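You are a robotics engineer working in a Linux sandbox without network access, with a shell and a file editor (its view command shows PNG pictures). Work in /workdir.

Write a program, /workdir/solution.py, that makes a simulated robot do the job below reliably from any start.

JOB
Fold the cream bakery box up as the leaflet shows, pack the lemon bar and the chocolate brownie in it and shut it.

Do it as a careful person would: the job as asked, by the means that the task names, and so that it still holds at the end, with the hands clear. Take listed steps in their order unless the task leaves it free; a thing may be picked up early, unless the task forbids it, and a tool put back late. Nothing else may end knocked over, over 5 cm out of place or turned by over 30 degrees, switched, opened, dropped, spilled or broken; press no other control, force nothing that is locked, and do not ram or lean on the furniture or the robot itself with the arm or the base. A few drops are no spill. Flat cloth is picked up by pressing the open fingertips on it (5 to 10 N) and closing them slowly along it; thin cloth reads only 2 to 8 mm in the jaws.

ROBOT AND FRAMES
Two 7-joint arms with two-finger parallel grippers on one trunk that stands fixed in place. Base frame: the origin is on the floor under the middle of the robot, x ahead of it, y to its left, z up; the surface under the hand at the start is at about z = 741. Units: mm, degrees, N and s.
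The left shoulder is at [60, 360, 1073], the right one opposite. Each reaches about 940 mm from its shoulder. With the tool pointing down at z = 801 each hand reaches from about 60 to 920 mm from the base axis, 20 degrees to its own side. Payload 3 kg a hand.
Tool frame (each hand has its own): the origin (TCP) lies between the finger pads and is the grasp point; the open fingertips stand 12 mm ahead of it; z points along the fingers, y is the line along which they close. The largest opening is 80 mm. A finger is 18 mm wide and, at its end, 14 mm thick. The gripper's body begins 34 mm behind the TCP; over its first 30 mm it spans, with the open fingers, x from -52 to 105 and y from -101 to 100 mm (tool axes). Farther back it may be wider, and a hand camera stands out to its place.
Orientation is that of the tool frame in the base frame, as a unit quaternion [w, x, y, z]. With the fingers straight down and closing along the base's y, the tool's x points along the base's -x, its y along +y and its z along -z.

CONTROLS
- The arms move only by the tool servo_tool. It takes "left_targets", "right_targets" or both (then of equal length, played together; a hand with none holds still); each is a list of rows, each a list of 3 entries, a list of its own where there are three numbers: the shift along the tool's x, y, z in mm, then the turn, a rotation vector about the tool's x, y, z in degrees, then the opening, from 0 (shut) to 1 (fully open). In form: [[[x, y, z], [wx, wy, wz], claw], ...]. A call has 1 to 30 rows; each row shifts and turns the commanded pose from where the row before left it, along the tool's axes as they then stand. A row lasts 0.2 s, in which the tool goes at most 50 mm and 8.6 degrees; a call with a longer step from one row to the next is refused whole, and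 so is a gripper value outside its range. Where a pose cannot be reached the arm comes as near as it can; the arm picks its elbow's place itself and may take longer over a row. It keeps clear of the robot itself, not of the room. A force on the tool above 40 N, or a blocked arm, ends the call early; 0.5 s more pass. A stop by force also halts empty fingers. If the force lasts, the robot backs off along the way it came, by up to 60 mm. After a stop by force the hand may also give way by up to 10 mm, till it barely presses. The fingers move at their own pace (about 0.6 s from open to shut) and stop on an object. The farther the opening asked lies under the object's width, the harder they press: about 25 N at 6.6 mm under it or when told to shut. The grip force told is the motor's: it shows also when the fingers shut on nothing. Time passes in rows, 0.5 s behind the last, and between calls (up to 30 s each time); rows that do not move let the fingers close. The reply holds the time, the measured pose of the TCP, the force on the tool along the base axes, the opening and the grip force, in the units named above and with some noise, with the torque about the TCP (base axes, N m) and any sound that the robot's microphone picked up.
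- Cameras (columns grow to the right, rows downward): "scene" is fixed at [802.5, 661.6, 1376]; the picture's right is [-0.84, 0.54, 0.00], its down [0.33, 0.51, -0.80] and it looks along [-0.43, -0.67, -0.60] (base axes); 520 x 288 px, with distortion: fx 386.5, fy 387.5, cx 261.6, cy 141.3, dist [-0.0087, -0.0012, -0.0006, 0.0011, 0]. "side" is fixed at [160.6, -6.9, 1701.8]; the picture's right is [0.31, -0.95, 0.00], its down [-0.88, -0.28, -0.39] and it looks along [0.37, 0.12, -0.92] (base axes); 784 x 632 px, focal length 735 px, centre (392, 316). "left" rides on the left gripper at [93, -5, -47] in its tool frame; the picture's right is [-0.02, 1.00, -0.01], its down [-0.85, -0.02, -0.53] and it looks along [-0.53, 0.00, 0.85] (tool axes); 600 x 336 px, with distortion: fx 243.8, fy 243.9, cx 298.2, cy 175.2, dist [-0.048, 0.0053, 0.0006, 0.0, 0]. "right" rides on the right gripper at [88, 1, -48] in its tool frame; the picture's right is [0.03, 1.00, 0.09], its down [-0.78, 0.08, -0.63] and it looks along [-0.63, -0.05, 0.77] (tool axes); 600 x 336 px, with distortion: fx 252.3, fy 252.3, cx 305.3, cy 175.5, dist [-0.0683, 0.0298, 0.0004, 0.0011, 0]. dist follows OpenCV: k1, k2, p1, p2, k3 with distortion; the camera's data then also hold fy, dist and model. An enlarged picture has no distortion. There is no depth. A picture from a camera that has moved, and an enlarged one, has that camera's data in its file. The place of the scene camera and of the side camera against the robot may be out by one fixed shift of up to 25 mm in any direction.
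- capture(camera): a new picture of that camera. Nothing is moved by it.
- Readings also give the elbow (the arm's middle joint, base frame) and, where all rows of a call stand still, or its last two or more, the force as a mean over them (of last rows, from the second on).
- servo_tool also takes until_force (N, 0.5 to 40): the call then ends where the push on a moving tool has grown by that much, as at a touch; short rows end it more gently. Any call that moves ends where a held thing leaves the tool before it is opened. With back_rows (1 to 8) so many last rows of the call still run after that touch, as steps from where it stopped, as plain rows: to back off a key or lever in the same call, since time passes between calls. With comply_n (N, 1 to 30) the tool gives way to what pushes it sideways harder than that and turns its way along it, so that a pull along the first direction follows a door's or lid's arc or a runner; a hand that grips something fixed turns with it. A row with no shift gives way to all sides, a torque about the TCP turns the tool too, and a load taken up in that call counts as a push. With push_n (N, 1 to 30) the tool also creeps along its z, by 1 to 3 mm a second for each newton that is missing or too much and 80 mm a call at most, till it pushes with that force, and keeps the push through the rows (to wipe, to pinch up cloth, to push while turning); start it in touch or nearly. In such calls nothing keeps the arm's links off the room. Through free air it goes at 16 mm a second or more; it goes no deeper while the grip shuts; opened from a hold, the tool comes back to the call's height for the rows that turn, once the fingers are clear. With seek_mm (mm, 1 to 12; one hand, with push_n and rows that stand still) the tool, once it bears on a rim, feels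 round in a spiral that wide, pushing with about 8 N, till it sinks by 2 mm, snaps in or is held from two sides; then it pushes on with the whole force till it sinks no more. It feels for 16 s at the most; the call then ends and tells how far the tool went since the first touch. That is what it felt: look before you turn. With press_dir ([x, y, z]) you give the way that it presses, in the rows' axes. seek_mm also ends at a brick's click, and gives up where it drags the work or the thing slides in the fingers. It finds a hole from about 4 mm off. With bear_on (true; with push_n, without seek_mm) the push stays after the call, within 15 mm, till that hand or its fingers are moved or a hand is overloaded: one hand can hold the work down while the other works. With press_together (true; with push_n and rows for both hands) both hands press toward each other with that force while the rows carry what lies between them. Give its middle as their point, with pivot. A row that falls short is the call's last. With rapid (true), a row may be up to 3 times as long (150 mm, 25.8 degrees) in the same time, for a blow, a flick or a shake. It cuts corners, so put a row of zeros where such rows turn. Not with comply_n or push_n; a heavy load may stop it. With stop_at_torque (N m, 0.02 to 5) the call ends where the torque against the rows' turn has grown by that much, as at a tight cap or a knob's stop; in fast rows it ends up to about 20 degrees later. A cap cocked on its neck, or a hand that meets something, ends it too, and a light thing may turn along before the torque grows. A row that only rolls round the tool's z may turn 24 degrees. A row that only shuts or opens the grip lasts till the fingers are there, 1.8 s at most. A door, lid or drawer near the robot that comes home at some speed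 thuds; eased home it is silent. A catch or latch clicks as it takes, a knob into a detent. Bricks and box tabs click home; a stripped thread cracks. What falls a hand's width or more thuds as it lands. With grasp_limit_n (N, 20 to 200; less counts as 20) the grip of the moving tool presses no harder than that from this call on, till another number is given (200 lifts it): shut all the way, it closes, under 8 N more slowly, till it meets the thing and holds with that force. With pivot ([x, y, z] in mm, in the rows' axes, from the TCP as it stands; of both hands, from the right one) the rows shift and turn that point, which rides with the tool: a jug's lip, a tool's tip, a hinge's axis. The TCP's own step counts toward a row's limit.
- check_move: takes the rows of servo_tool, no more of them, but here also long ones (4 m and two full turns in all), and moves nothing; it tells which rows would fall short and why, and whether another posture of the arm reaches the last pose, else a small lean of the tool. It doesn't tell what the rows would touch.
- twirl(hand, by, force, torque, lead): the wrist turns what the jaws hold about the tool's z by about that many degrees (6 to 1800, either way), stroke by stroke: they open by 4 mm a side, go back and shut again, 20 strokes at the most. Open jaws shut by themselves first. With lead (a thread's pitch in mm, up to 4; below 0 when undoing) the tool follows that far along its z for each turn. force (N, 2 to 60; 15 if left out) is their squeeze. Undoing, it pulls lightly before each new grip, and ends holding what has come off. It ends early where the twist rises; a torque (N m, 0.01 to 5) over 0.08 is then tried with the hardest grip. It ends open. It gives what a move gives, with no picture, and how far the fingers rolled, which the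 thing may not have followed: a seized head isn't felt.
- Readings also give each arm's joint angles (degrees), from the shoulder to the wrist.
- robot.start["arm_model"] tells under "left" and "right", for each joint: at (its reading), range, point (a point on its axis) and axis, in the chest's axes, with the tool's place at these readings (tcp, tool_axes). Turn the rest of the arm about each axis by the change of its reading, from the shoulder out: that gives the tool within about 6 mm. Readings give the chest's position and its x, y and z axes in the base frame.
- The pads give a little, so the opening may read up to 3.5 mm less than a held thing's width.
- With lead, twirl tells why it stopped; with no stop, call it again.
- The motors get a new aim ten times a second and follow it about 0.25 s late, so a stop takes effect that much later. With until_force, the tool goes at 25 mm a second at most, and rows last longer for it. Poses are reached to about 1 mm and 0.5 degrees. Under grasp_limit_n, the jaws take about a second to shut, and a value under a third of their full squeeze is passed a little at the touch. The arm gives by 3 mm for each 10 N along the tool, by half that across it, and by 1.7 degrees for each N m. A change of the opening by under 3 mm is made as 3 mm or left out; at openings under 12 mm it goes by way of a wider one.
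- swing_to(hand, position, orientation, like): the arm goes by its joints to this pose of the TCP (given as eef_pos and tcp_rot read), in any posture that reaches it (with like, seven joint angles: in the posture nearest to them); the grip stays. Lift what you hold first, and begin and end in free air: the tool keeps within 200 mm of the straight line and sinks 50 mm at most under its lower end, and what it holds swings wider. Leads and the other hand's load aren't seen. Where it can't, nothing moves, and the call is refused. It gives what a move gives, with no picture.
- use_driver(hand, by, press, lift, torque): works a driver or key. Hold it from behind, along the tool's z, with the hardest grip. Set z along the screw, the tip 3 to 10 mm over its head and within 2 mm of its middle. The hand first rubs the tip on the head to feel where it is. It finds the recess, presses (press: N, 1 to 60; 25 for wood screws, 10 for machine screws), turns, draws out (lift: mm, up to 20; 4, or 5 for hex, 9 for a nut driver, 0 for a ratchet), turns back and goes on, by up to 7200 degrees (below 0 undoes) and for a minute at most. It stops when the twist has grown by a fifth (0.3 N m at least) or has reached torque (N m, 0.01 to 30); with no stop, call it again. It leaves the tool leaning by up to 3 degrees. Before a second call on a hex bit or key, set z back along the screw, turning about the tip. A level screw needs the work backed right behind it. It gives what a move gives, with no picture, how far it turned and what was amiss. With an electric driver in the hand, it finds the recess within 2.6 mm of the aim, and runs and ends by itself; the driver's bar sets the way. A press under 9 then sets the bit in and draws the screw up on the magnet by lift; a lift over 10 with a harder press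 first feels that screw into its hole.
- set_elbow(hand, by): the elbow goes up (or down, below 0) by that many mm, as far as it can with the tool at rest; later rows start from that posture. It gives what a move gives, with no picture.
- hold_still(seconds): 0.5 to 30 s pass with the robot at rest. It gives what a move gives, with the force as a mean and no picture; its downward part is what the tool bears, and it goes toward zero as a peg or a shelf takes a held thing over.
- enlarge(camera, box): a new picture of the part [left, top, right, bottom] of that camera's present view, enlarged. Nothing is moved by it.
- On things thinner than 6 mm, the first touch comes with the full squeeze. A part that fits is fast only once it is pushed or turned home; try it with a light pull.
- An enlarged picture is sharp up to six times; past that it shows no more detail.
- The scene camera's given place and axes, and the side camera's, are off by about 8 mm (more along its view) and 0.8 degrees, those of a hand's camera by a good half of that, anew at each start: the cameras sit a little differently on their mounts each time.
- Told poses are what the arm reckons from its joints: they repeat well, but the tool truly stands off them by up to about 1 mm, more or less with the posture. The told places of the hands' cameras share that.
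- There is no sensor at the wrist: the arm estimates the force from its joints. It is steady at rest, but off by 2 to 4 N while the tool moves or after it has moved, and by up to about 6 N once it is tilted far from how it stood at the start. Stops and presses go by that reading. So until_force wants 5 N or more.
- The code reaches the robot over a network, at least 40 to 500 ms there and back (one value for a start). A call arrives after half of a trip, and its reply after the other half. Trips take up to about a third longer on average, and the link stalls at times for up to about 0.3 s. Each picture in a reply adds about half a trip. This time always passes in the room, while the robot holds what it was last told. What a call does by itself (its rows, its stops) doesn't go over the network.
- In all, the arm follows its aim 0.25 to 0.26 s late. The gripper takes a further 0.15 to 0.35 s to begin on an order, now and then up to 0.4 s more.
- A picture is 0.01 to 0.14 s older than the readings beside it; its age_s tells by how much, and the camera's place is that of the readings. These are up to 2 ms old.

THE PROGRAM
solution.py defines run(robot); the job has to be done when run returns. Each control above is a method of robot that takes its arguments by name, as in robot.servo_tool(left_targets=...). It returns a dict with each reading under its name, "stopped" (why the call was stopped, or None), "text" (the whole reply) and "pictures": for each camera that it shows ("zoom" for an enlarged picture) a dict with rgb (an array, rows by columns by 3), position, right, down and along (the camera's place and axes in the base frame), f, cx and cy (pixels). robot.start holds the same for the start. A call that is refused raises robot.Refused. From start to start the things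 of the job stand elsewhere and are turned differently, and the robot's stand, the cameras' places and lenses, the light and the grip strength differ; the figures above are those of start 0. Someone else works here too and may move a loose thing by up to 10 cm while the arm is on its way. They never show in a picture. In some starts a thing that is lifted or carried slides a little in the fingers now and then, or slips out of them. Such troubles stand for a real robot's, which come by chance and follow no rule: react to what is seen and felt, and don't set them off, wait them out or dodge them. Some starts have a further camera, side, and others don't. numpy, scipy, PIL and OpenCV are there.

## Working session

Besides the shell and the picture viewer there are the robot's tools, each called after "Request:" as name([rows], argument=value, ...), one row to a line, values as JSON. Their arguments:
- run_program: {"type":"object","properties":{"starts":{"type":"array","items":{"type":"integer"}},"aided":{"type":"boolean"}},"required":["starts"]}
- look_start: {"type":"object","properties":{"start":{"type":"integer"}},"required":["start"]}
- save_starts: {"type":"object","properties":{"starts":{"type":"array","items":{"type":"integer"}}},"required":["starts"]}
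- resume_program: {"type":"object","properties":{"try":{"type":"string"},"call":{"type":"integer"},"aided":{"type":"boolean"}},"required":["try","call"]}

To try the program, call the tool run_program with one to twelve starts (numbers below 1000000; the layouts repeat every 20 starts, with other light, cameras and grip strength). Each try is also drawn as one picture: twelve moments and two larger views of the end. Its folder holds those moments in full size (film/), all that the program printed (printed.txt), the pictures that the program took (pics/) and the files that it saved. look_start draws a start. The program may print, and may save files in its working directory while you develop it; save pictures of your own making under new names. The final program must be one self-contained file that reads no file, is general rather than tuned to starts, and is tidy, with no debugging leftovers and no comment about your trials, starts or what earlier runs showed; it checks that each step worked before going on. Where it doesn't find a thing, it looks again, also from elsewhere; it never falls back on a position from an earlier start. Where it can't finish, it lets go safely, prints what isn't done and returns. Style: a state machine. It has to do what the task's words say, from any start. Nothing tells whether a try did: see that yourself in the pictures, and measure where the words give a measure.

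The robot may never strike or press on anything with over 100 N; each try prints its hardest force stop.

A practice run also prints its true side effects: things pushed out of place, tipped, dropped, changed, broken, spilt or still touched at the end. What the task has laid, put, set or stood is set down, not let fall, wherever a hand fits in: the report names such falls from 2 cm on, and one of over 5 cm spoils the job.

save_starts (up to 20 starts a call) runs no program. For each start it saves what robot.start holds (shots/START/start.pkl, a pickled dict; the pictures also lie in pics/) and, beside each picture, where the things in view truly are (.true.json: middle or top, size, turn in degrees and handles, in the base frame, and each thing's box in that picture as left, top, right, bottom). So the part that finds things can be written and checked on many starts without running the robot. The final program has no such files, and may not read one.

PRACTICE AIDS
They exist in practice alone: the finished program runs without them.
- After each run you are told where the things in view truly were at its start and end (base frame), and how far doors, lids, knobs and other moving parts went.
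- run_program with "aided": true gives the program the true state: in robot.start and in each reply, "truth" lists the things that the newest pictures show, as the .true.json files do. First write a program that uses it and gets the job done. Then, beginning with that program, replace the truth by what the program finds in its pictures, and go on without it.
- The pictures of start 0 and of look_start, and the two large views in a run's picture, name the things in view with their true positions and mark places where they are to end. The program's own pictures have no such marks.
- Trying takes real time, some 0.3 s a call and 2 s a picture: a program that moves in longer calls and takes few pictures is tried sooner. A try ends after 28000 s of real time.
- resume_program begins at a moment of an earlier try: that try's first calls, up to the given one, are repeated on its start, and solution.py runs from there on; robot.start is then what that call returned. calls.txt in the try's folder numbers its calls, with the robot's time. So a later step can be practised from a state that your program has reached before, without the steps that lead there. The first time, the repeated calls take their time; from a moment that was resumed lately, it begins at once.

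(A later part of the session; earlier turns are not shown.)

```bash
cd /workdir && wc -l src/*.py && cat src/a_head.py src/b_model.py src/c_vision.py
```

```text
   88 src/a_head.py
  134 src/b_model.py
  167 src/c_vision.py
  155 src/d_plan.py
  200 src/e_arms.py
  341 src/f_job.py
   85 src/f_pack.py
  102 src/g_job2.py
   45 src/h_run.py
 1317 total
"""Fold the bakery box, pack the lemon bar and the brownie in it and shut it.

Box frame: origin on the table under the middle of the box's floor, u across the box, v toward its
front wall, z up.  The right hand works on the +u side, the left hand on the -u side.
Lengths are in mm, angles in degrees.
"""
import re
from contextlib import suppress

import cv2
import numpy as np
from numpy.linalg import inv, norm
from scipy.spatial.transform import Rotation

LEFT, RIGHT = HANDS = ("left", "right")
HAND_ON = {-1: LEFT, 1: RIGHT}
DOWN = np.diag([-1.0, 1.0, -1.0])
FINGER = 14.0             # thickness of a fingertip
TIP = (0, 0, 12)          # tool point between the fingertips
OUTER = (0, 54, 12)       # outer edge of one open fingertip
HOVER = 65.0              # height of the fingertips between steps


class Trouble(Exception):
    """A step did not go as planned."""


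class Bump(Trouble):
    """A move was stopped by force."""


# ------------------------------------------------------------------ geometry

def sin(a):
    return np.sin(np.radians(a))


def cos(a):
    return np.cos(np.radians(a))


def rot(axis, a):
    return Rotation.from_euler(axis, a, degrees=True).as_matrix()


def spin(vector):
    return Rotation.from_rotvec(vector, degrees=True).as_matrix()


def unspin(R):
    return Rotation.from_matrix(R).as_rotvec(degrees=True)


def down(yaw):
    """Orientation of a tool that points straight down."""
    return rot("z", yaw) @ DOWN


def pose(p, R=np.eye(3)):
    T = np.eye(4)
    T[:3, :3], T[:3, 3] = R, p
    return T


def placed(x, y, yaw, z):
    return pose([x, y, z], rot("z", yaw))


def shifted(T, d):
    return pose(T[:3, 3] + d, T[:3, :3])


def about(point, R):
    return pose(point - R @ point, R)


def apply(T, points):
    return np.asarray(points, float) @ T[:3, :3].T + T[:3, 3]


def wrap(a, period=360):
    return (a + period / 2) % period - period / 2


def span(half, step):
    return np.arange(-(half // step), half // step + 1) * step


# ------------------------------------------------------------------ models of the things

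CARD = 3.0
BOARD = 10.0
BAR = np.array([100.0, 48.0, 27.0])
LEMON, BROWNIE = "lemon bar", "brownie"


def mirrored(half):
    return half + [(-u, v) for u, v in half[::-1]]


def cut_pattern():
    """name: (parent, point on the crease, direction away from the parent, outline), all in the flat blank."""
    panels = {
        "floor": (None, None, None, mirrored([(81.5, -76.5), (81.5, 76.5)])),
        "front": ("floor", (0, 76.5), (0, 1), mirrored([(82.8, 76.5), (82.8, 120)])),
        "rim": ("front", (0, 120), (0, 1), mirrored([(78.7, 120), (78.7, 127)])),
        "inner": ("rim", (0, 127), (0, 1), mirrored([(78.3, 127), (75.8, 169.3)])),
        "back": ("floor", (0, -76.5), (0, -1), mirrored([(81.3, -119.3), (81.3, -76.5)])),
        "lid": ("back", (0, -119.3), (0, -1), mirrored([(77, -262.5), (77, -119.3)])),
        "flap": ("lid", (0, -262.5), (0, -1), mirrored([(60, -296.3), (71.5, -262.5)])),
    }
    for s in (-1, 1):
        def half(*points):
            return [(s * u, v) for u, v in points]
        panels["side", s] = ("floor", (s * 81.5, 0), (s, 0),
                             half((81.5, -73.5), (124.6, -73.5), (124.6, 73.5), (81.5, 73.5)))
        panels["wing", s] = ("lid", (s * 77, 0), (s, 0),
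                             half((77, -254.5), (111.4, -242), (111.4, -164), (106, -148), (93, -133), (77, -126)))
        for e, end in ((1, 129.8), (-1, -123.3)):
            panels["ear", s, e] = (("side", s), (0, e * 73.5), (0, e),
                                   half((84.5, e * 73.5), (122.6, e * 73.5), (122.6, end - e * 20), (112.4, end), (84.5, end)))
    return panels


PANELS = cut_pattern()
SLOTS = [[(s * 26.5, 68.2), (s * 62.7, 68.2), (s * 62.7, 72.4), (s * 26.5, 72.4)] for s in (-1, 1)]


def ring(outline, z):
    return np.c_[outline, np.full(len(outline), z)]


def along(starts, ends, pitch):
    """Sample points and unit tangents on the given segments."""
    points, tangents = [], []
    for a, b in zip(starts, ends):
        n = int(round(norm(b - a) / pitch))
        points += [a + (b - a) * (k + 0.5) / n for k in range(n)]
        tangents += [(b - a) / norm(b - a)] * n
    return np.array(points), np.array(tangents)


def around(corners, pitch=5):
    return along(corners, np.roll(corners, -1, 0), pitch)


class Shape:
    """Edge samples of a thing, with the convex faces that can hide them."""

    def __init__(self):
        self.points, self.tangents, self.owners, self.faces = np.empty((0, 3)), np.empty((0, 3)), [], []

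    def add(self, owner, points, tangents, T=np.eye(4)):
        self.points = np.r_[self.points, apply(T, points)]
        self.tangents = np.r_[self.tangents, tangents @ T[:3, :3].T]
        self.owners += [owner] * len(points)

    def part(self, owners):
        return np.array([o in owners for o in self.owners])

    def visible(self, eye):
        seen = np.ones(len(self.points), bool)
        for face in self.faces:
            normal = np.cross(face[1] - face[0], face[2] - face[1])
            normal /= norm(normal)
            above, eye_above = (self.points - face[0]) @ normal, (eye - face[0]) @ normal
            behind = np.flatnonzero(seen & (above * np.sign(eye_above) < -0.3))
            p = self.points[behind]
            hit = p + (eye - p) * (above[behind] / (above[behind] - eye_above))[:, None]
            inward = np.cross(normal, np.roll(face, -1, 0) - face)
            seen[behind] = (hit @ inward.T < (face * inward).sum(1)).any(1)
        return seen


def panel_edges(name):
    """Samples on both faces of a panel, and for each the panel whose crease it lies on, if any."""
    rings = [ring(PANELS[name][3], z) for z in (0, CARD)] + [ring(s, CARD) for s in SLOTS if name == "floor"]
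    points, tangents = map(np.concatenate, zip(*map(around, rings)))
    creases = {}
    for other, (parent, origin, out, outline) in PANELS.items():
        if parent is not None and name in (other, parent):
            low, high = np.min(outline, 0) - 0.1, np.max(outline, 0) + 0.1
            within = ((points[:, :2] > low) & (points[:, :2] < high)).all(1)
            creases[other] = within & (abs((points[:, :2] - origin) @ out) < 0.1)
    return points, tangents, creases


EDGES = {name: panel_edges(name) for name in PANELS}


def box_shape(folds, sharp=None):
    """The box with the given fold angles; the rim's two creases are taken to be bent alike.

    Only the creases in `sharp` (the well folded ones) show as edges.
    """
    sharp = [name for name in folds if folds[name] > 40] if sharp is None else list(sharp)
    folds, sharp = {**folds, "rim": folds.get("inner", 0.0)}, sharp + ["rim"] * ("inner" in sharp)
    shape, frames = Shape(), {}
    for name, (parent, origin, out, outline) in PANELS.items():
        T = np.eye(4)
        if parent is not None:
            axis = np.array([out[1], -out[0], 0])
            T = frames[parent] @ about(np.r_[origin, CARD / 2], spin(axis * folds.get(name, 0.0)))
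        frames[name] = T
        points, tangents, creases = EDGES[name]
        keep = ~np.any([on & (other not in sharp) for other, on in creases.items()], 0)
        shape.add(name, points[keep], tangents[keep], T)
        shape.faces += [apply(T, ring(outline, z)) for z in (0, CARD)]
    return shape


def block_shape(size):
    """A block that stands on z = 0, its length along x."""
    foot, top = (ring(mirrored([(0.5, -0.5), (0.5, 0.5)]), z) * BAR for z in (0, 1))
    shape = Shape()
    for owner, (points, tangents) in (("foot", around(foot, 4)), ("top", around(top, 4)), ("post", along(foot, top, 4))):
        shape.add(owner, points * size / BAR, tangents)
    walls = [np.array([foot[i - 1], foot[i], top[i], top[i - 1]]) for i in range(4)]
    shape.faces = [face * size / BAR for face in [top] + walls]
    return shape


# ------------------------------------------------------------------ finding models in pictures

SEEN = 0.45               # least edge support of a thing that counts as found
WIDE_WINDOWS = (7, 7, 6, 6, 5, 5, 4, 4, 3, 3, 2, 2, 1.5, 1.5, 1.5)


class View:
    """One picture of a hand camera, with its map of oriented edges.

    `mounts` holds each camera's correction (shift and turn in its own axes) and is shared by all views.
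    """

    def __init__(self, picture, hand, tool, opening, mounts):
        self.hand, self.mounts = hand, mounts
        self.told = pose(picture["position"], spin(unspin(np.c_[picture["right"], picture["down"], picture["along"]])))
        self.focal = np.array([picture["f"], picture.get("fy", picture["f"])], np.float32)
        self.centre = np.array([picture["cx"], picture["cy"]], np.float32)
        K = np.r_[np.c_[np.diag(self.focal), self.centre], [[0, 0, 1]]]
        rgb = np.asarray(picture["rgb"], np.float32)
        maps = cv2.initUndistortRectifyMap(K, np.array(picture.get("dist", [0.0] * 5)), None, K, rgb.shape[1::-1], cv2.CV_32F)
        self.rgb = cv2.remap(rgb, *maps, cv2.INTER_LINEAR, borderMode=cv2.BORDER_REPLICATE)
        self.clear = cv2.remap(np.ones(rgb.shape[:2], np.uint8), *maps, cv2.INTER_NEAREST)
        for s in (-1, 1):
            finger = [(x, s * (opening / 2 + y), z) for x in (-11, 11) for y, z in ((-3, 14), (17, 14), (-3, -36), (32, -36))]
            outline = cv2.convexHull(self.pixels(apply(inv(self.told) @ tool, finger)).astype(np.int32))
            cv2.fillConvexPoly(self.clear, outline, 0)
        shade = np.log(cv2.GaussianBlur(self.rgb, (0, 0), 0.7) + 20)
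        gx, gy = (cv2.Scharr(shade, cv2.CV_32F, *d) / 32 for d in ((1, 0), (0, 1)))
        doubled = np.dstack([(gx * gx - gy * gy).mean(2), 2 * (gx * gy).mean(2)])
        slope = np.sqrt(norm(doubled, axis=2))
        noise = 3 * np.median(slope) + 0.004
        self.edges = doubled * (self.clear * np.sqrt(np.minimum(slope / noise, 4)) / (slope ** 2 + noise ** 2))[..., None]

    def camera(self):
        mount = self.mounts[self.hand]
        return self.told @ pose(mount[:3], spin(mount[3:]))

    def pixels(self, points):
        """Project points that are given in the camera's axes."""
        return points[..., :2] / np.maximum(points[..., 2:], 5) * self.focal + self.centre

    def trace(self, points, tangents):
        """Pixels and unit normals of edge samples that are given in the camera's axes."""
        run = tangents[..., :2] * points[..., 2:] - points[..., :2] * tangents[..., 2:]
        run = run / (np.hypot(run[..., :1], run[..., 1:]) + 1e-6)
        return self.pixels(points), np.stack([-run[..., 1], run[..., 0]], -1)

    def field(self, blur):
        """Edge map and clear-view mask; a blurred edge keeps its height."""
        edges = cv2.GaussianBlur(self.edges, (0, 0), blur) * np.hypot(1, blur / 1.5) if blur else self.edges
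        return np.dstack([edges, self.clear]).astype(np.float32)

    def colours(self, points):
        """Colour at base-frame points (rows x columns x 3), and whether each is in clear view."""
        pixels = self.pixels(apply(inv(self.camera()), points))
        return sample(self.rgb, pixels), sample(self.clear, pixels) > 0


def sample(image, pixels):
    return cv2.remap(image, np.ascontiguousarray(pixels, np.float32), None, cv2.INTER_LINEAR)


def response(field, pixels, normals):
    """How strong an edge with these normals is at these pixels, and whether they are in clear view."""
    values, nx, ny = sample(field, pixels), normals[..., 0], normals[..., 1]
    return values[..., 0] * (nx * nx - ny * ny) + values[..., 1] * 2 * nx * ny, values[..., 2]


def scores(views, shape, place, xs=(0,), ys=(0,), yaws=(0,), blur=0.0, every=1, only=True):
    """Edge support of a shape on a grid of offsets (yaw, x, y) from a place; `blur` is in mm."""
    x, y, yaw, z = place
    offsets = np.array([(a, b, 0) for a in xs for b in ys], np.float32)
    total, count, possible = np.zeros((len(yaws), len(offsets))), 0, 1
    for view in views:
        camera = view.camera()
        field = view.field(blur * view.focal[0] / norm(camera[:3, 3] - [x, y, z]))
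        moves, clear = (offsets @ camera[:3, :3]).astype(np.float32)[:, None], np.zeros_like(total)
        for i, turn in enumerate(yaws):
            T = inv(camera) @ placed(x, y, yaw + turn, z)
            if i % 4 == 0:
                seen = np.flatnonzero(shape.visible(inv(T)[:3, 3]) & only)[::every]
            if len(seen):
                points = apply(T, shape.points[seen]).astype(np.float32) + moves
                strength, ok = response(field, *view.trace(points, (shape.tangents[seen] @ T[:3, :3].T).astype(np.float32)))
                total[i] += strength.sum(1)
                clear[i] = ok.sum(1)
        count, possible = count + clear, possible + len(seen)
    return (total / (0.75 * count + 0.25 * possible)).reshape(len(yaws), len(xs), len(ys))


def search(views, shape, place, reach, turn, step, only=True):
    """The best supported place within `reach` mm and `turn` degrees, on a grid of about `step` mm."""
    radius = np.sqrt((shape.points[:, :2] ** 2).sum(1).mean())
    xs, yaws = span(reach, step), span(turn, np.degrees(step / radius))
    table = scores(views, shape, place, xs, xs, yaws, blur=0.5 * step, every=1 + int(step // 2), only=only)
    k, i, j = np.unravel_index(table.argmax(), table.shape)
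    return np.add(place, [xs[i], xs[j], yaws[k], 0])


def snap(views, model, start, slack, windows=(3, 3, 2.5, 2, 2, 1.5, 1.5, 1.5)):
    """Pull a model onto the nearest edges.

    model(q) gives a shape and its pose in the base frame; `slack` is how far each parameter may be off.
    """
    q, slack, steps = np.array(start, float), np.array(slack, float), np.arange(-7, 7.1, 0.5)
    fields = [view.field(0) for view in views]

    def traces(q, seen=None):
        shape, T = model(q)
        Ts = [inv(view.camera()) @ T for view in views]
        seen = seen or [shape.visible(inv(T)[:3, 3]) for T in Ts]
        return [v.trace(apply(T, shape.points[s]), shape.tangents[s] @ T[:3, :3].T) for v, T, s in zip(views, Ts, seen)], seen

    for window in windows:
        now, seen = traces(q)
        profile = np.concatenate([response(f, p[:, None] + steps[:, None] * n[:, None], n[:, None])[0]
                                  for f, (p, n) in zip(fields, now)])
        pull = np.maximum(profile, 0) ** 2 * np.exp(-0.5 * (steps / window) ** 2)
        miss, weight = pull @ steps / (pull.sum(1) + 1e-6), np.minimum(pull.max(1), 1)
        pixels, normals = map(np.concatenate, zip(*now))
        J = np.array([((np.concatenate([p for p, _ in traces(q + 0.01 * d, seen)[0]]) - pixels) * normals).sum(1) * 100
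                      for d in np.diag(slack)]).T
        JW = J.T * weight / 10
        q += slack * np.linalg.solve(JW @ J + np.eye(len(q)), 1.3 * JW @ miss - (q - start) / slack)
    model(q)
    return q


def find_bars(views, centre, reach, z, size):
    """The lemon bar (pale top) and the brownie near `centre`, each as x, y, yaw, z, length, width, height."""
    xs, yaws, found = span(reach, 5), np.arange(0, 180, 7.5), []
    table = scores(views, block_shape(size), [*centre, 0, z], xs, xs, yaws, blur=2.5, every=2)
    for _ in range(5):
        k, i, j = np.unravel_index(table.argmax(), table.shape)
        table[:, np.hypot(*np.meshgrid(xs - xs[i], xs - xs[j], indexing="ij")) < 35] = 0
        start = np.r_[centre + xs[[i, j]], yaws[k], z, size]
        bar = snap(views, lambda q: (block_shape(q[4:]), placed(*q[:4])), start, [5, 5, 6, 2, 8, 4, 2], WIDE_WINDOWS)
        found.append((scores(views, block_shape(bar[4:]), bar[:4]).item(), bar))
    bars = {}
    for support, bar in sorted(found, key=lambda item: -item[0]):
        if support > SEEN and all(gap(bar, other) > -4 for other in bars.values()):
            bars.setdefault(LEMON if paleness(views, bar) > 0.62 else BROWNIE, bar)
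    return bars


def footprint(bar, scale=0.5):
    """A grid of points on a bar's top."""
    grid = np.dstack([*np.meshgrid(np.linspace(-scale, scale, 15), np.linspace(-scale, scale, 7)), np.ones((7, 15))])
    return apply(placed(*bar[:4]), grid * bar[4:])


def distance(points, bar):
    """Least level distance of the points from a bar; below zero inside it."""
    out = abs(apply(inv(placed(*bar[:4])), points)[..., :2]) - bar[4:6] / 2
    return (norm(np.maximum(out, 0), axis=-1) + np.minimum(out.max(-1), 0)).min()


def gap(bar, other):
    return distance(footprint(bar), other)


def paleness(views, bar):
    """Brightness of a bar's top against the brightest in the picture."""
    tops = [(view.colours(footprint(bar, 0.35)), np.percentile(view.rgb[..., 1], 98)) for view in views]
    return np.median(np.concatenate([colour[clear][:, 1] / white for (colour, clear), white in tops] + [[0]]))
```

```bash
cd /workdir && cat src/d_plan.py src/e_arms.py
```

```text
# ------------------------------------------------------------------ where to work

SHOULDERS = {LEFT: np.array([60.0, 360.0]), RIGHT: np.array([60.0, -360.0])}
REACH = (335.0, 790.0)
SPREAD_FROM = 380.0       # nearer to the shoulder than this, a spread elbow flips the wrist over
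TRUNK_FRONT = 195.0
LEAFLET_LEAN = 0.5


def disc(radius):
    return cv2.getStructuringElement(cv2.MORPH_ELLIPSE, (2 * radius + 1,) * 2)


def wrist_gap(left, arrival, right):
    """Room between the left wrist and the motor that stands out from the right one, for arrays of tool points.

    The right elbow is spread, if it can be, where that hand arrives.
    """
    left, arrival, right, *shoulders = (p @ [1, 1j] for p in (left, arrival, right, *SHOULDERS.values()))
    roll = np.radians(np.interp(abs(arrival - shoulders[1]), [SPREAD_FROM, SPREAD_FROM + 15], [0, 25]))
    motor = right + (right - shoulders[1]) / abs(right - shoulders[1]) * (-88 + 85j) * np.exp(1j * roll)
    wrist = left - 88 * (left - shoulders[0]) / abs(left - shoulders[0])
    return np.minimum(abs(left - motor), abs(wrist - motor)) - 100


class Needs:
    """What a step needs round the box, as points of the box frame.

    card: corners of the box; tips: fingertips, which need table under them; bulk: outermost points of the
    hands, with their height; hands: pairs of left and right tool points; abreast: those pairs for which
    the right forearm has to pass beside the left hand, with the point that the right hand moves on to, if any.
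    """

    def __init__(self, card=(), tips=(), bulk=(), hands=(), abreast=()):
        self.card, self.tips, self.bulk, self.hands, self.abreast = map(list, (card, tips, bulk, hands, abreast))

    def __add__(self, other):
        return Needs(**{name: value + getattr(other, name) for name, value in vars(self).items()})


TRAY = Needs(card=mirrored([(0, 79), (42, 79), (84, 79), (84, 40), (84, 0), (84, -76), (111, -160), (111, -242), (60, -296)]),
             tips=[(0, 0), (0, -110)], hands=[((-54, 45), (54, -112))])
BLANK = TRAY + Needs(card=mirrored([(0, 171), (38, 171), (77, 171), (114, 130), (125, 105), (125, 50), (125, 0), (125, -110)]),
                     hands=[((-54, 100), (54, -112))])
FOR_SIDES = BLANK + Needs(tips=[(-140, 30), (150, -30)], bulk=[(285, -15, 50)],
                          hands=[((-185, 35), (185, -35))], abreast=[((-102, 35), (69, -35)), ((-69, 35), (102, -35))])
FOR_EARS = TRAY + Needs(card=[(77, 171), (-77, 171), (-170, 140), (175, 110)], bulk=[(190, 135, 55), (255, 50, 50)],
                        hands=[((-145, -123), (145, -123))], abreast=[((-114, 141), (78, 100)), ((-90, -99), (124, -171))])
FOR_FRONT = TRAY + Needs(card=[(77, 171), (-77, 171)], tips=[(0, 222)], bulk=[(20, 295, 50)], hands=[((0, 195), (54, -41))])
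FOR_WINGS = TRAY + Needs(tips=[(-122, -187), (135, -230)], bulk=[(271, -210, 50)],
                         hands=[((-171, -178), (171, -228))], abreast=[((-122, -178), (69, -248)), ((-69, -158), (122, -228))])
FOR_FLAP = TRAY + Needs(tips=[(26, -307)], abreast=[((-45, -161), (35, -324), (35, -255))])
FOR_LID = TRAY + Needs(tips=[(-70, 80), (-60, -60)], bulk=[(140, 20, 55), (260, 60, 120), (-40, 230, 70)],
                       hands=[((35, 0), (77, -215)), ((-235, 70), (205, 40))], abreast=[((-125, 90), (90, 46))])


class Tabletop:
    """Map of the free table round the flat blank, and the table's near edge."""

    CELL = 4.0
    CORNER = np.array([120.0, -760.0])

    def __init__(self, views, place):
        self.cells = np.dstack(np.indices((230, 340))) * self.CELL + self.CORNER
        card = np.zeros(self.cells.shape[:2], np.uint8)
        for face in box_shape({}).faces:
            cv2.fillConvexPoly(card, self.index(apply(placed(*place), face)[:, :2]).round().astype(np.int32), 1)
        self.card = cv2.dilate(card, disc(4)) > 0
        rough = self.outlines(views, place[3]) & ~self.card
        self.edge_x, self.edge_slope = self.near_edge(rough, place[0])
        free = cv2.morphologyEx(np.uint8(~rough | (self.support(self.cells) < 16)), cv2.MORPH_OPEN, disc(8))
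        labels = cv2.connectedComponents(free & np.uint8(self.support(self.cells) > 24))[1]
        column, row = self.index(place[:2]).astype(int)
        free = np.uint8((labels == labels[row, column]) | (free > 0) & (self.support(self.cells) <= 24))
        inside, outside = (cv2.distanceTransform(m, cv2.DIST_L2, 5) for m in (free, 1 - free))
        self.clearance = (inside - outside + 1) * self.CELL
        self.bars_at = self.pale_on_dark(views, place[3] + BOARD + BAR[2])

    def index(self, xy):
        return ((xy - self.CORNER) / self.CELL)[..., ::-1]

    def blend(self, views, z, measure):
        """Mean of measure(log colour) over the views, seen on the plane at height z; near views count most."""
        points = np.dstack([self.cells, np.full(self.cells.shape[:2], z)])
        total = weights = 0
        for view in views:
            colour, clear = view.colours(points)
            weight = cv2.erode(np.uint8(clear), disc(4)) * (500 / norm(points - view.camera()[:3, 3], axis=2)) ** 6
            total, weights = total + weight * measure(np.log(colour + 20), np.float32(clear)), weights + weight
        return total / np.where(weights > 0, weights, np.nan)

    def outlines(self, views, z):
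        """Cells on the outline of anything, or not seen at all."""
        def slope(shade, clear):
            shade = cv2.GaussianBlur(shade, (0, 0), 1.2)
            return np.hypot(cv2.Scharr(shade, -1, 1, 0), cv2.Scharr(shade, -1, 0, 1)).max(2) / 32
        _, labels, stats, _ = cv2.connectedComponentsWithStats(np.uint8(~(self.blend(views, z, slope) < 0.038)))
        return (labels > 0) & (stats[labels, cv2.CC_STAT_AREA] > 60)

    def near_edge(self, rough, limit):
        """The first unbroken straight outline on the way from the blank to the robot."""
        xs, slopes, ys = np.arange(TRUNK_FRONT + 25, limit - 40, 2), span(0.25, 0.005), np.arange(-450, 230, 5)
        lines = np.stack(np.broadcast_arrays(xs[:, None, None] + slopes[:, None] * ys, ys), -1)
        on, hidden = (sample(np.float32(m), self.index(lines).reshape(-1, len(ys), 2)).sum(1) for m in (rough, self.card))
        share = (on / (len(ys) - hidden + 5)).reshape(len(xs), -1)
        i, j = np.nonzero(share > 0.9 * share.max())
        first = xs[i] > xs[i].max() - 18
        return xs[i[first]].mean(), slopes[j[first]].mean()

    def pale_on_dark(self, views, z):
        """Middle of the dark thing on the table that has the palest patch on it: the board with the lemon bar."""
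        def contrast(shade, clear):
            surround = cv2.GaussianBlur(shade[..., 1] * clear, (0, 0), 10) / (cv2.GaussianBlur(clear, (0, 0), 10) + 1e-6)
            return cv2.GaussianBlur(shade[..., 1], (0, 0), 3) - surround
        things = (self.clearance < 0) & (self.support(self.cells) > 10) & (norm(self.cells - SHOULDERS[LEFT], axis=2) < REACH[1])
        paleness = cv2.GaussianBlur(np.nan_to_num(self.blend(views, z, contrast)) * things, (0, 0), 2)
        spot = self.cells.reshape(-1, 2)[paleness.argmax()]
        for _ in range(4):
            spot = self.cells[things & (norm(self.cells - spot, axis=2) < 120)].mean(0)
        return spot

    def support(self, xy):
        return xy[..., 0] - self.edge_x - self.edge_slope * xy[..., 1]

    def room(self, xy):
        column, row = np.moveaxis(self.index(xy).round().astype(int), -1, 0)
        return self.clearance[row.clip(0, self.clearance.shape[0] - 1), column.clip(0, self.clearance.shape[1] - 1)]

    def margins(self, needs, places):
        """For each place (x, y, yaw) of the box, by how many mm each need is met."""
        c, s = cos(places[:, 2]), sin(places[:, 2])

        def at(u, v):
            return places[:, :2] + np.c_[c * u - s * v, s * u + c * v]

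        margins = [np.minimum(self.room(at(*p)), at(*p)[:, 0] - TRUNK_FRONT) for p in needs.card]
        margins += [np.minimum(self.room(at(*p)), self.support(at(*p))) for p in needs.tips]
        margins += [self.room(at(u, v)) + LEAFLET_LEAN * z for u, v, z in needs.bulk]
        for pair in needs.hands + needs.abreast:
            for hand, p in zip(HANDS, pair):
                distance = norm(at(*p) - SHOULDERS[hand], axis=1)
                margins.append(np.minimum(distance - REACH[0], REACH[1] - distance))
        margins += [wrist_gap(at(*left), at(*rights[0]), at(*rights[-1])) for left, *rights in needs.abreast]
        return np.array(margins)

    def margin(self, needs, place):
        return self.margins(needs, np.array([place])).min()

    def best_place(self, needs, near, reach, yaws, enough):
        """The place with the widest margin, up to `enough`; of those, the one nearest to `near`."""
        places = np.stack(np.meshgrid(near[0] + span(reach, 6), near[1] + span(reach, 6), yaws), -1).reshape(-1, 3)
        way = norm((places - near[:3]) * [1, 1, 2], axis=1)
        return places[np.argmax(np.minimum(self.margins(needs, places).min(0), enough) - 0.03 * way)]


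# ------------------------------------------------------------------ the arms

UPRIGHT, SPREAD = (2, 0.0), (4, -25.0)    # elbow postures, each fixed by the angle of one joint


def forward(model, joints):
    """Tool pose, joint points and joint axes in the chest's axes."""
    T, points, axes = np.eye(4), [], []
    for point, axis, angle in zip(np.array(model["point"]), np.array(model["axis"]), joints - model["at"]):
        points.append(apply(T, point))
        axes.append(T[:3, :3] @ axis)
        T = T @ about(point, spin(axis * angle))
    return T @ pose(model["tcp"], np.array(model["tool_axes"]).T), np.array(points), np.array(axes)


def inverse(model, hand, goal, posture):
    """Joint angles that reach a tool pose (in the chest's axes) in the given posture, or None."""
    s, (low, high) = -1 if hand == LEFT else 1, np.array(model["range"]).T
    bearing, yaw = (s * np.degrees(np.arctan2(y, x)) for x, y in (goal[:2, 3] - SHOULDERS[hand], -goal[:2, 0]))
    swivel, free = 50 * (posture == SPREAD), np.arange(7) != posture[0]
    q = np.array([bearing - 0.9 * swivel, 30, swivel, 125, 0, 30, wrap(bearing - yaw + 45) - 45])
    q[posture[0]] = posture[1]
    for _ in range(60):
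        T, points, axes = forward(model, q)
        miss = np.r_[(goal - T)[:3, 3] / 300, np.radians(unspin(goal[:3, :3] @ T[:3, :3].T))]
        if abs(miss).max() < 2e-3:
            return q
        J = np.r_[np.cross(axes, T[:3, 3] - points).T / 300, axes.T] * free
        step = np.degrees(np.linalg.solve(J.T @ J + 1e-4 * np.eye(7), J.T @ miss))
        q = np.clip(q + step / max(1, abs(step).max() / 20), low + 1, high - 1)
    return None


class Arms:
    """Keeps each hand's commanded pose and plays waypoints: poses, or pairs of a pose and an opening."""

    def __init__(self, robot):
        self.robot, self.reading, self.model = robot, robot.start, robot.start["arm_model"]
        self.opening = {hand: min(80.0, self.width(hand)) for hand in HANDS}
        self.mounts = {hand: np.zeros(6) for hand in HANDS}
        self.aim, self.clicks = {}, 0
        self.resync(*HANDS)

    def measured(self, hand):
        return pose(self.reading[hand + "_eef_pos"], Rotation.from_quat(np.roll(self.reading[hand + "_tcp_rot"], -1)).as_matrix())

    def width(self, hand):
        return self.reading[hand + "_grip_width"]

    def squeeze(self, hand):
        return self.reading[hand + "_gripper_force"]

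    def lag(self, hand):
        """How far the hand is held off its aim; it shows contact more finely than the force does."""
        return (self.measured(hand) - self.aim[hand])[:3, 3]

    def astray(self, hand, shift, turn):
        return norm(self.lag(hand)) > shift or norm(unspin((inv(self.aim[hand]) @ self.measured(hand))[:3, :3])) > turn

    def resync(self, *hands):
        self.aim.update({hand: self.measured(hand) for hand in hands})

    def wait(self, seconds):
        self.reading = self.robot.hold_still(seconds=seconds)

    def view(self, hand):
        picture = self.robot.capture(camera=hand)["pictures"][hand]
        return View(picture, hand, self.measured(hand), self.width(hand), self.mounts)

    def paths(self, waypoints, opening, step, turn):
        """Each hand's pose and opening for every row; the hands pass their waypoints together."""
        paths = {hand: [(self.aim[hand], self.opening[hand] if opening is None else opening)] for hand in waypoints}
        for goals in zip(*waypoints.values()):
            legs = []
            for path, goal in zip(paths.values(), goals):
                (A, before), (B, after) = path[-1], goal if isinstance(goal, tuple) else (goal, path[-1][1])
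                legs.append(((B - A)[:3, 3], unspin(A[:3, :3].T @ B[:3, :3]), after - before))
            rows = int(np.ceil(max(max(1, norm(shift) / step, norm(twist) / turn) for shift, twist, _ in legs)))
            for path, (shift, twist, widening) in zip(paths.values(), legs):
                A, before = path[-1]
                path += [(pose(A[:3, 3] + s * shift, A[:3, :3] @ spin(s * twist)), before + s * widening)
                         for s in np.linspace(0, 1, rows + 1)[1:]]
        return {hand: path[1:] for hand, path in paths.items()}

    def row(self, hand, T, opening):
        change = inv(self.aim[hand]) @ T
        shift, twist = change[:3, 3].round(1), unspin(change[:3, :3]).round(1)
        self.aim[hand], self.opening[hand] = self.aim[hand] @ pose(shift, spin(twist)), opening
        return [shift.tolist(), twist.tolist(), float(np.clip(opening / 80, 0, 1))]

    def move(self, waypoints, opening=None, step=30, turn=7, **options):
        """Play the waypoints of one or both hands; `step` and `turn` are the most per row."""
        paths = self.paths(waypoints, opening, step, turn)
        done, length = 0, max(map(len, paths.values()))
        while done < length:
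            rows = range(done, min(length, done + 30))
            targets = {hand + "_targets": [self.row(hand, *path[i]) for i in rows] for hand, path in paths.items()}
            self.reading = self.robot.servo_tool(**targets, **options)
            self.clicks += self.reading["text"].partition("heard:")[2].count("click")
            why, done = self.reading["stopped"], rows.stop
            if why:
                self.resync(*HANDS)
                if "left the tool" not in why:
                    raise Bump("a hand met something")
                done = rows.start + int((re.findall(r"row (\d+)", why) or [len(rows)])[0])
            elif any(self.astray(hand, 14, 5) for hand in paths):
                self.resync(*paths)
                raise Trouble("a hand fell short of its aim")

    def go(self, hand, *waypoints, **options):
        self.move({hand: waypoints}, **options)

    def grip(self, hand, opening):
        self.go(hand, self.aim[hand], self.aim[hand], opening=opening)

    def land(self, hand, T):
        """Creep into contact; the first touch of something hard may stop the move."""
        for _ in range(3):
            with suppress(Bump):
                return self.go(hand, T, step=0.7)
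        raise Bump("a finger could not get down to its place")

    def rise(self, hand, z, step=20):
        if self.aim[hand][2, 3] < z - 1:
            self.go(hand, shifted(self.aim[hand], [0, 0, z - self.aim[hand][2, 3]]), step=step)

    def set_posture(self, hand, posture):
        """Swing the elbow with the tool in free air.  Small swings keep the tool near its place."""
        T, now = self.aim[hand], np.array(self.reading[hand + "_joint angles"])
        joints = inverse(self.model[hand], hand, shifted(T, np.negative(self.reading["chest position"])), posture)
        if joints is None or abs(joints - now).max() < 10:
            return
        orientation = np.roll(Rotation.from_matrix(T[:3, :3]).as_quat(), 1).tolist()
        with suppress(self.robot.Refused):
            for like in np.linspace(now, joints, 2 + int(abs(joints - now).max() / 40))[1:]:
                self.reading = self.robot.swing_to(hand=hand, position=T[:3, 3].tolist(), orientation=orientation, like=like.tolist())

    def hover(self, **waypoints):
        """Take the hands to places in free air."""
        self.move({hand: [waypoint] for hand, waypoint in waypoints.items()})
        self.wait(0.5)
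        self.resync(*[hand for hand in waypoints if self.astray(hand, 2, 1)])


class Stroke:
    """One fingertip at work on one crease: x runs outward from the crease, z up from the table."""

    def __init__(self, arms, hand, frame, R, tip, length):
        self.arms, self.hand, self.frame, self.tip, self.length = arms, hand, frame.copy(), np.array(tip, float), length
        self.R = R @ rot("x", 2 * np.sign(tip[1])) @ rot("y", -1.5)

    def at(self, x, z):
        return pose(apply(self.frame, [x, 0, z]) - self.R @ self.tip, self.R)

    def felt(self):
        return apply(inv(self.frame) @ self.arms.measured(self.hand), self.tip)

    def go(self, *points, step):
        self.arms.go(self.hand, *[self.at(*p) for p in points], step=step)

    def above(self):
        return self.at(self.length + 6, 15), 2 * (abs(self.tip[1]) - FINGER)

    def land(self):
        """Touch the table just beyond the cut edge."""
        self.go((self.length + 6, 4), step=6)
        self.arms.land(self.hand, self.at(self.length + 6, -1.5))
        if self.felt()[2] > CARD - 0.8:
            raise Trouble("the finger came down on the card")
        self.frame[2, 3] += self.felt()[2]

    def lift_edge(self):
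        """Press on the cut edge, take it up by friction until the crease sets, and slip under it."""
        L, outward = self.length, self.frame[:3, 0]
        self.go((L + 5, -1.2), (L - 4, -1.2), step=1)
        for _ in range(3):
            held_off = self.arms.lag(self.hand) @ outward
            if held_off > 2:
                break
            self.arms.go(self.hand, shifted(self.arms.aim[self.hand], outward * (held_off - 4.2)), step=1)
        self.frame[:3, 3] += outward * (self.felt()[0] + 0.5 - L)
        arc = np.linspace(0, 42, 15 if L < 50 else 20)
        self.go(*[(L * cos(a) - 4.5 - 2 * min(1, a / 30), L * sin(a) - 1.2) for a in arc], step=5)
        self.frame[:3, 3] -= outward
        self.go((L * cos(25), L * sin(25) - 3), (L + 3, L * sin(12)), (L + 3, max(1.5, L * sin(10) - 8)), step=8)

    def bend(self, angle, dwell):
        """Sweep the panel up and over to `angle`, and let it spring back."""
        L, r = self.length, self.length - 6

        def face(a):
            return r * cos(a) + 1.5 * sin(a), 1.5 + r * sin(a) - 1.5 * cos(a)

        self.go(*[(L * cos(a) + 1.5 * sin(a) - np.interp(a, [10, 50], [3, 1]), max(1.5, L * sin(a) - 8))
                  for a in np.linspace(10, 65, 15)], step=5)
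        self.go(*map(face, np.linspace(80, angle, 12)), step=2.5)
        self.arms.wait(dwell)
        self.go(*map(face, np.linspace(angle, 95, 8)), (20, r), step=8)
```

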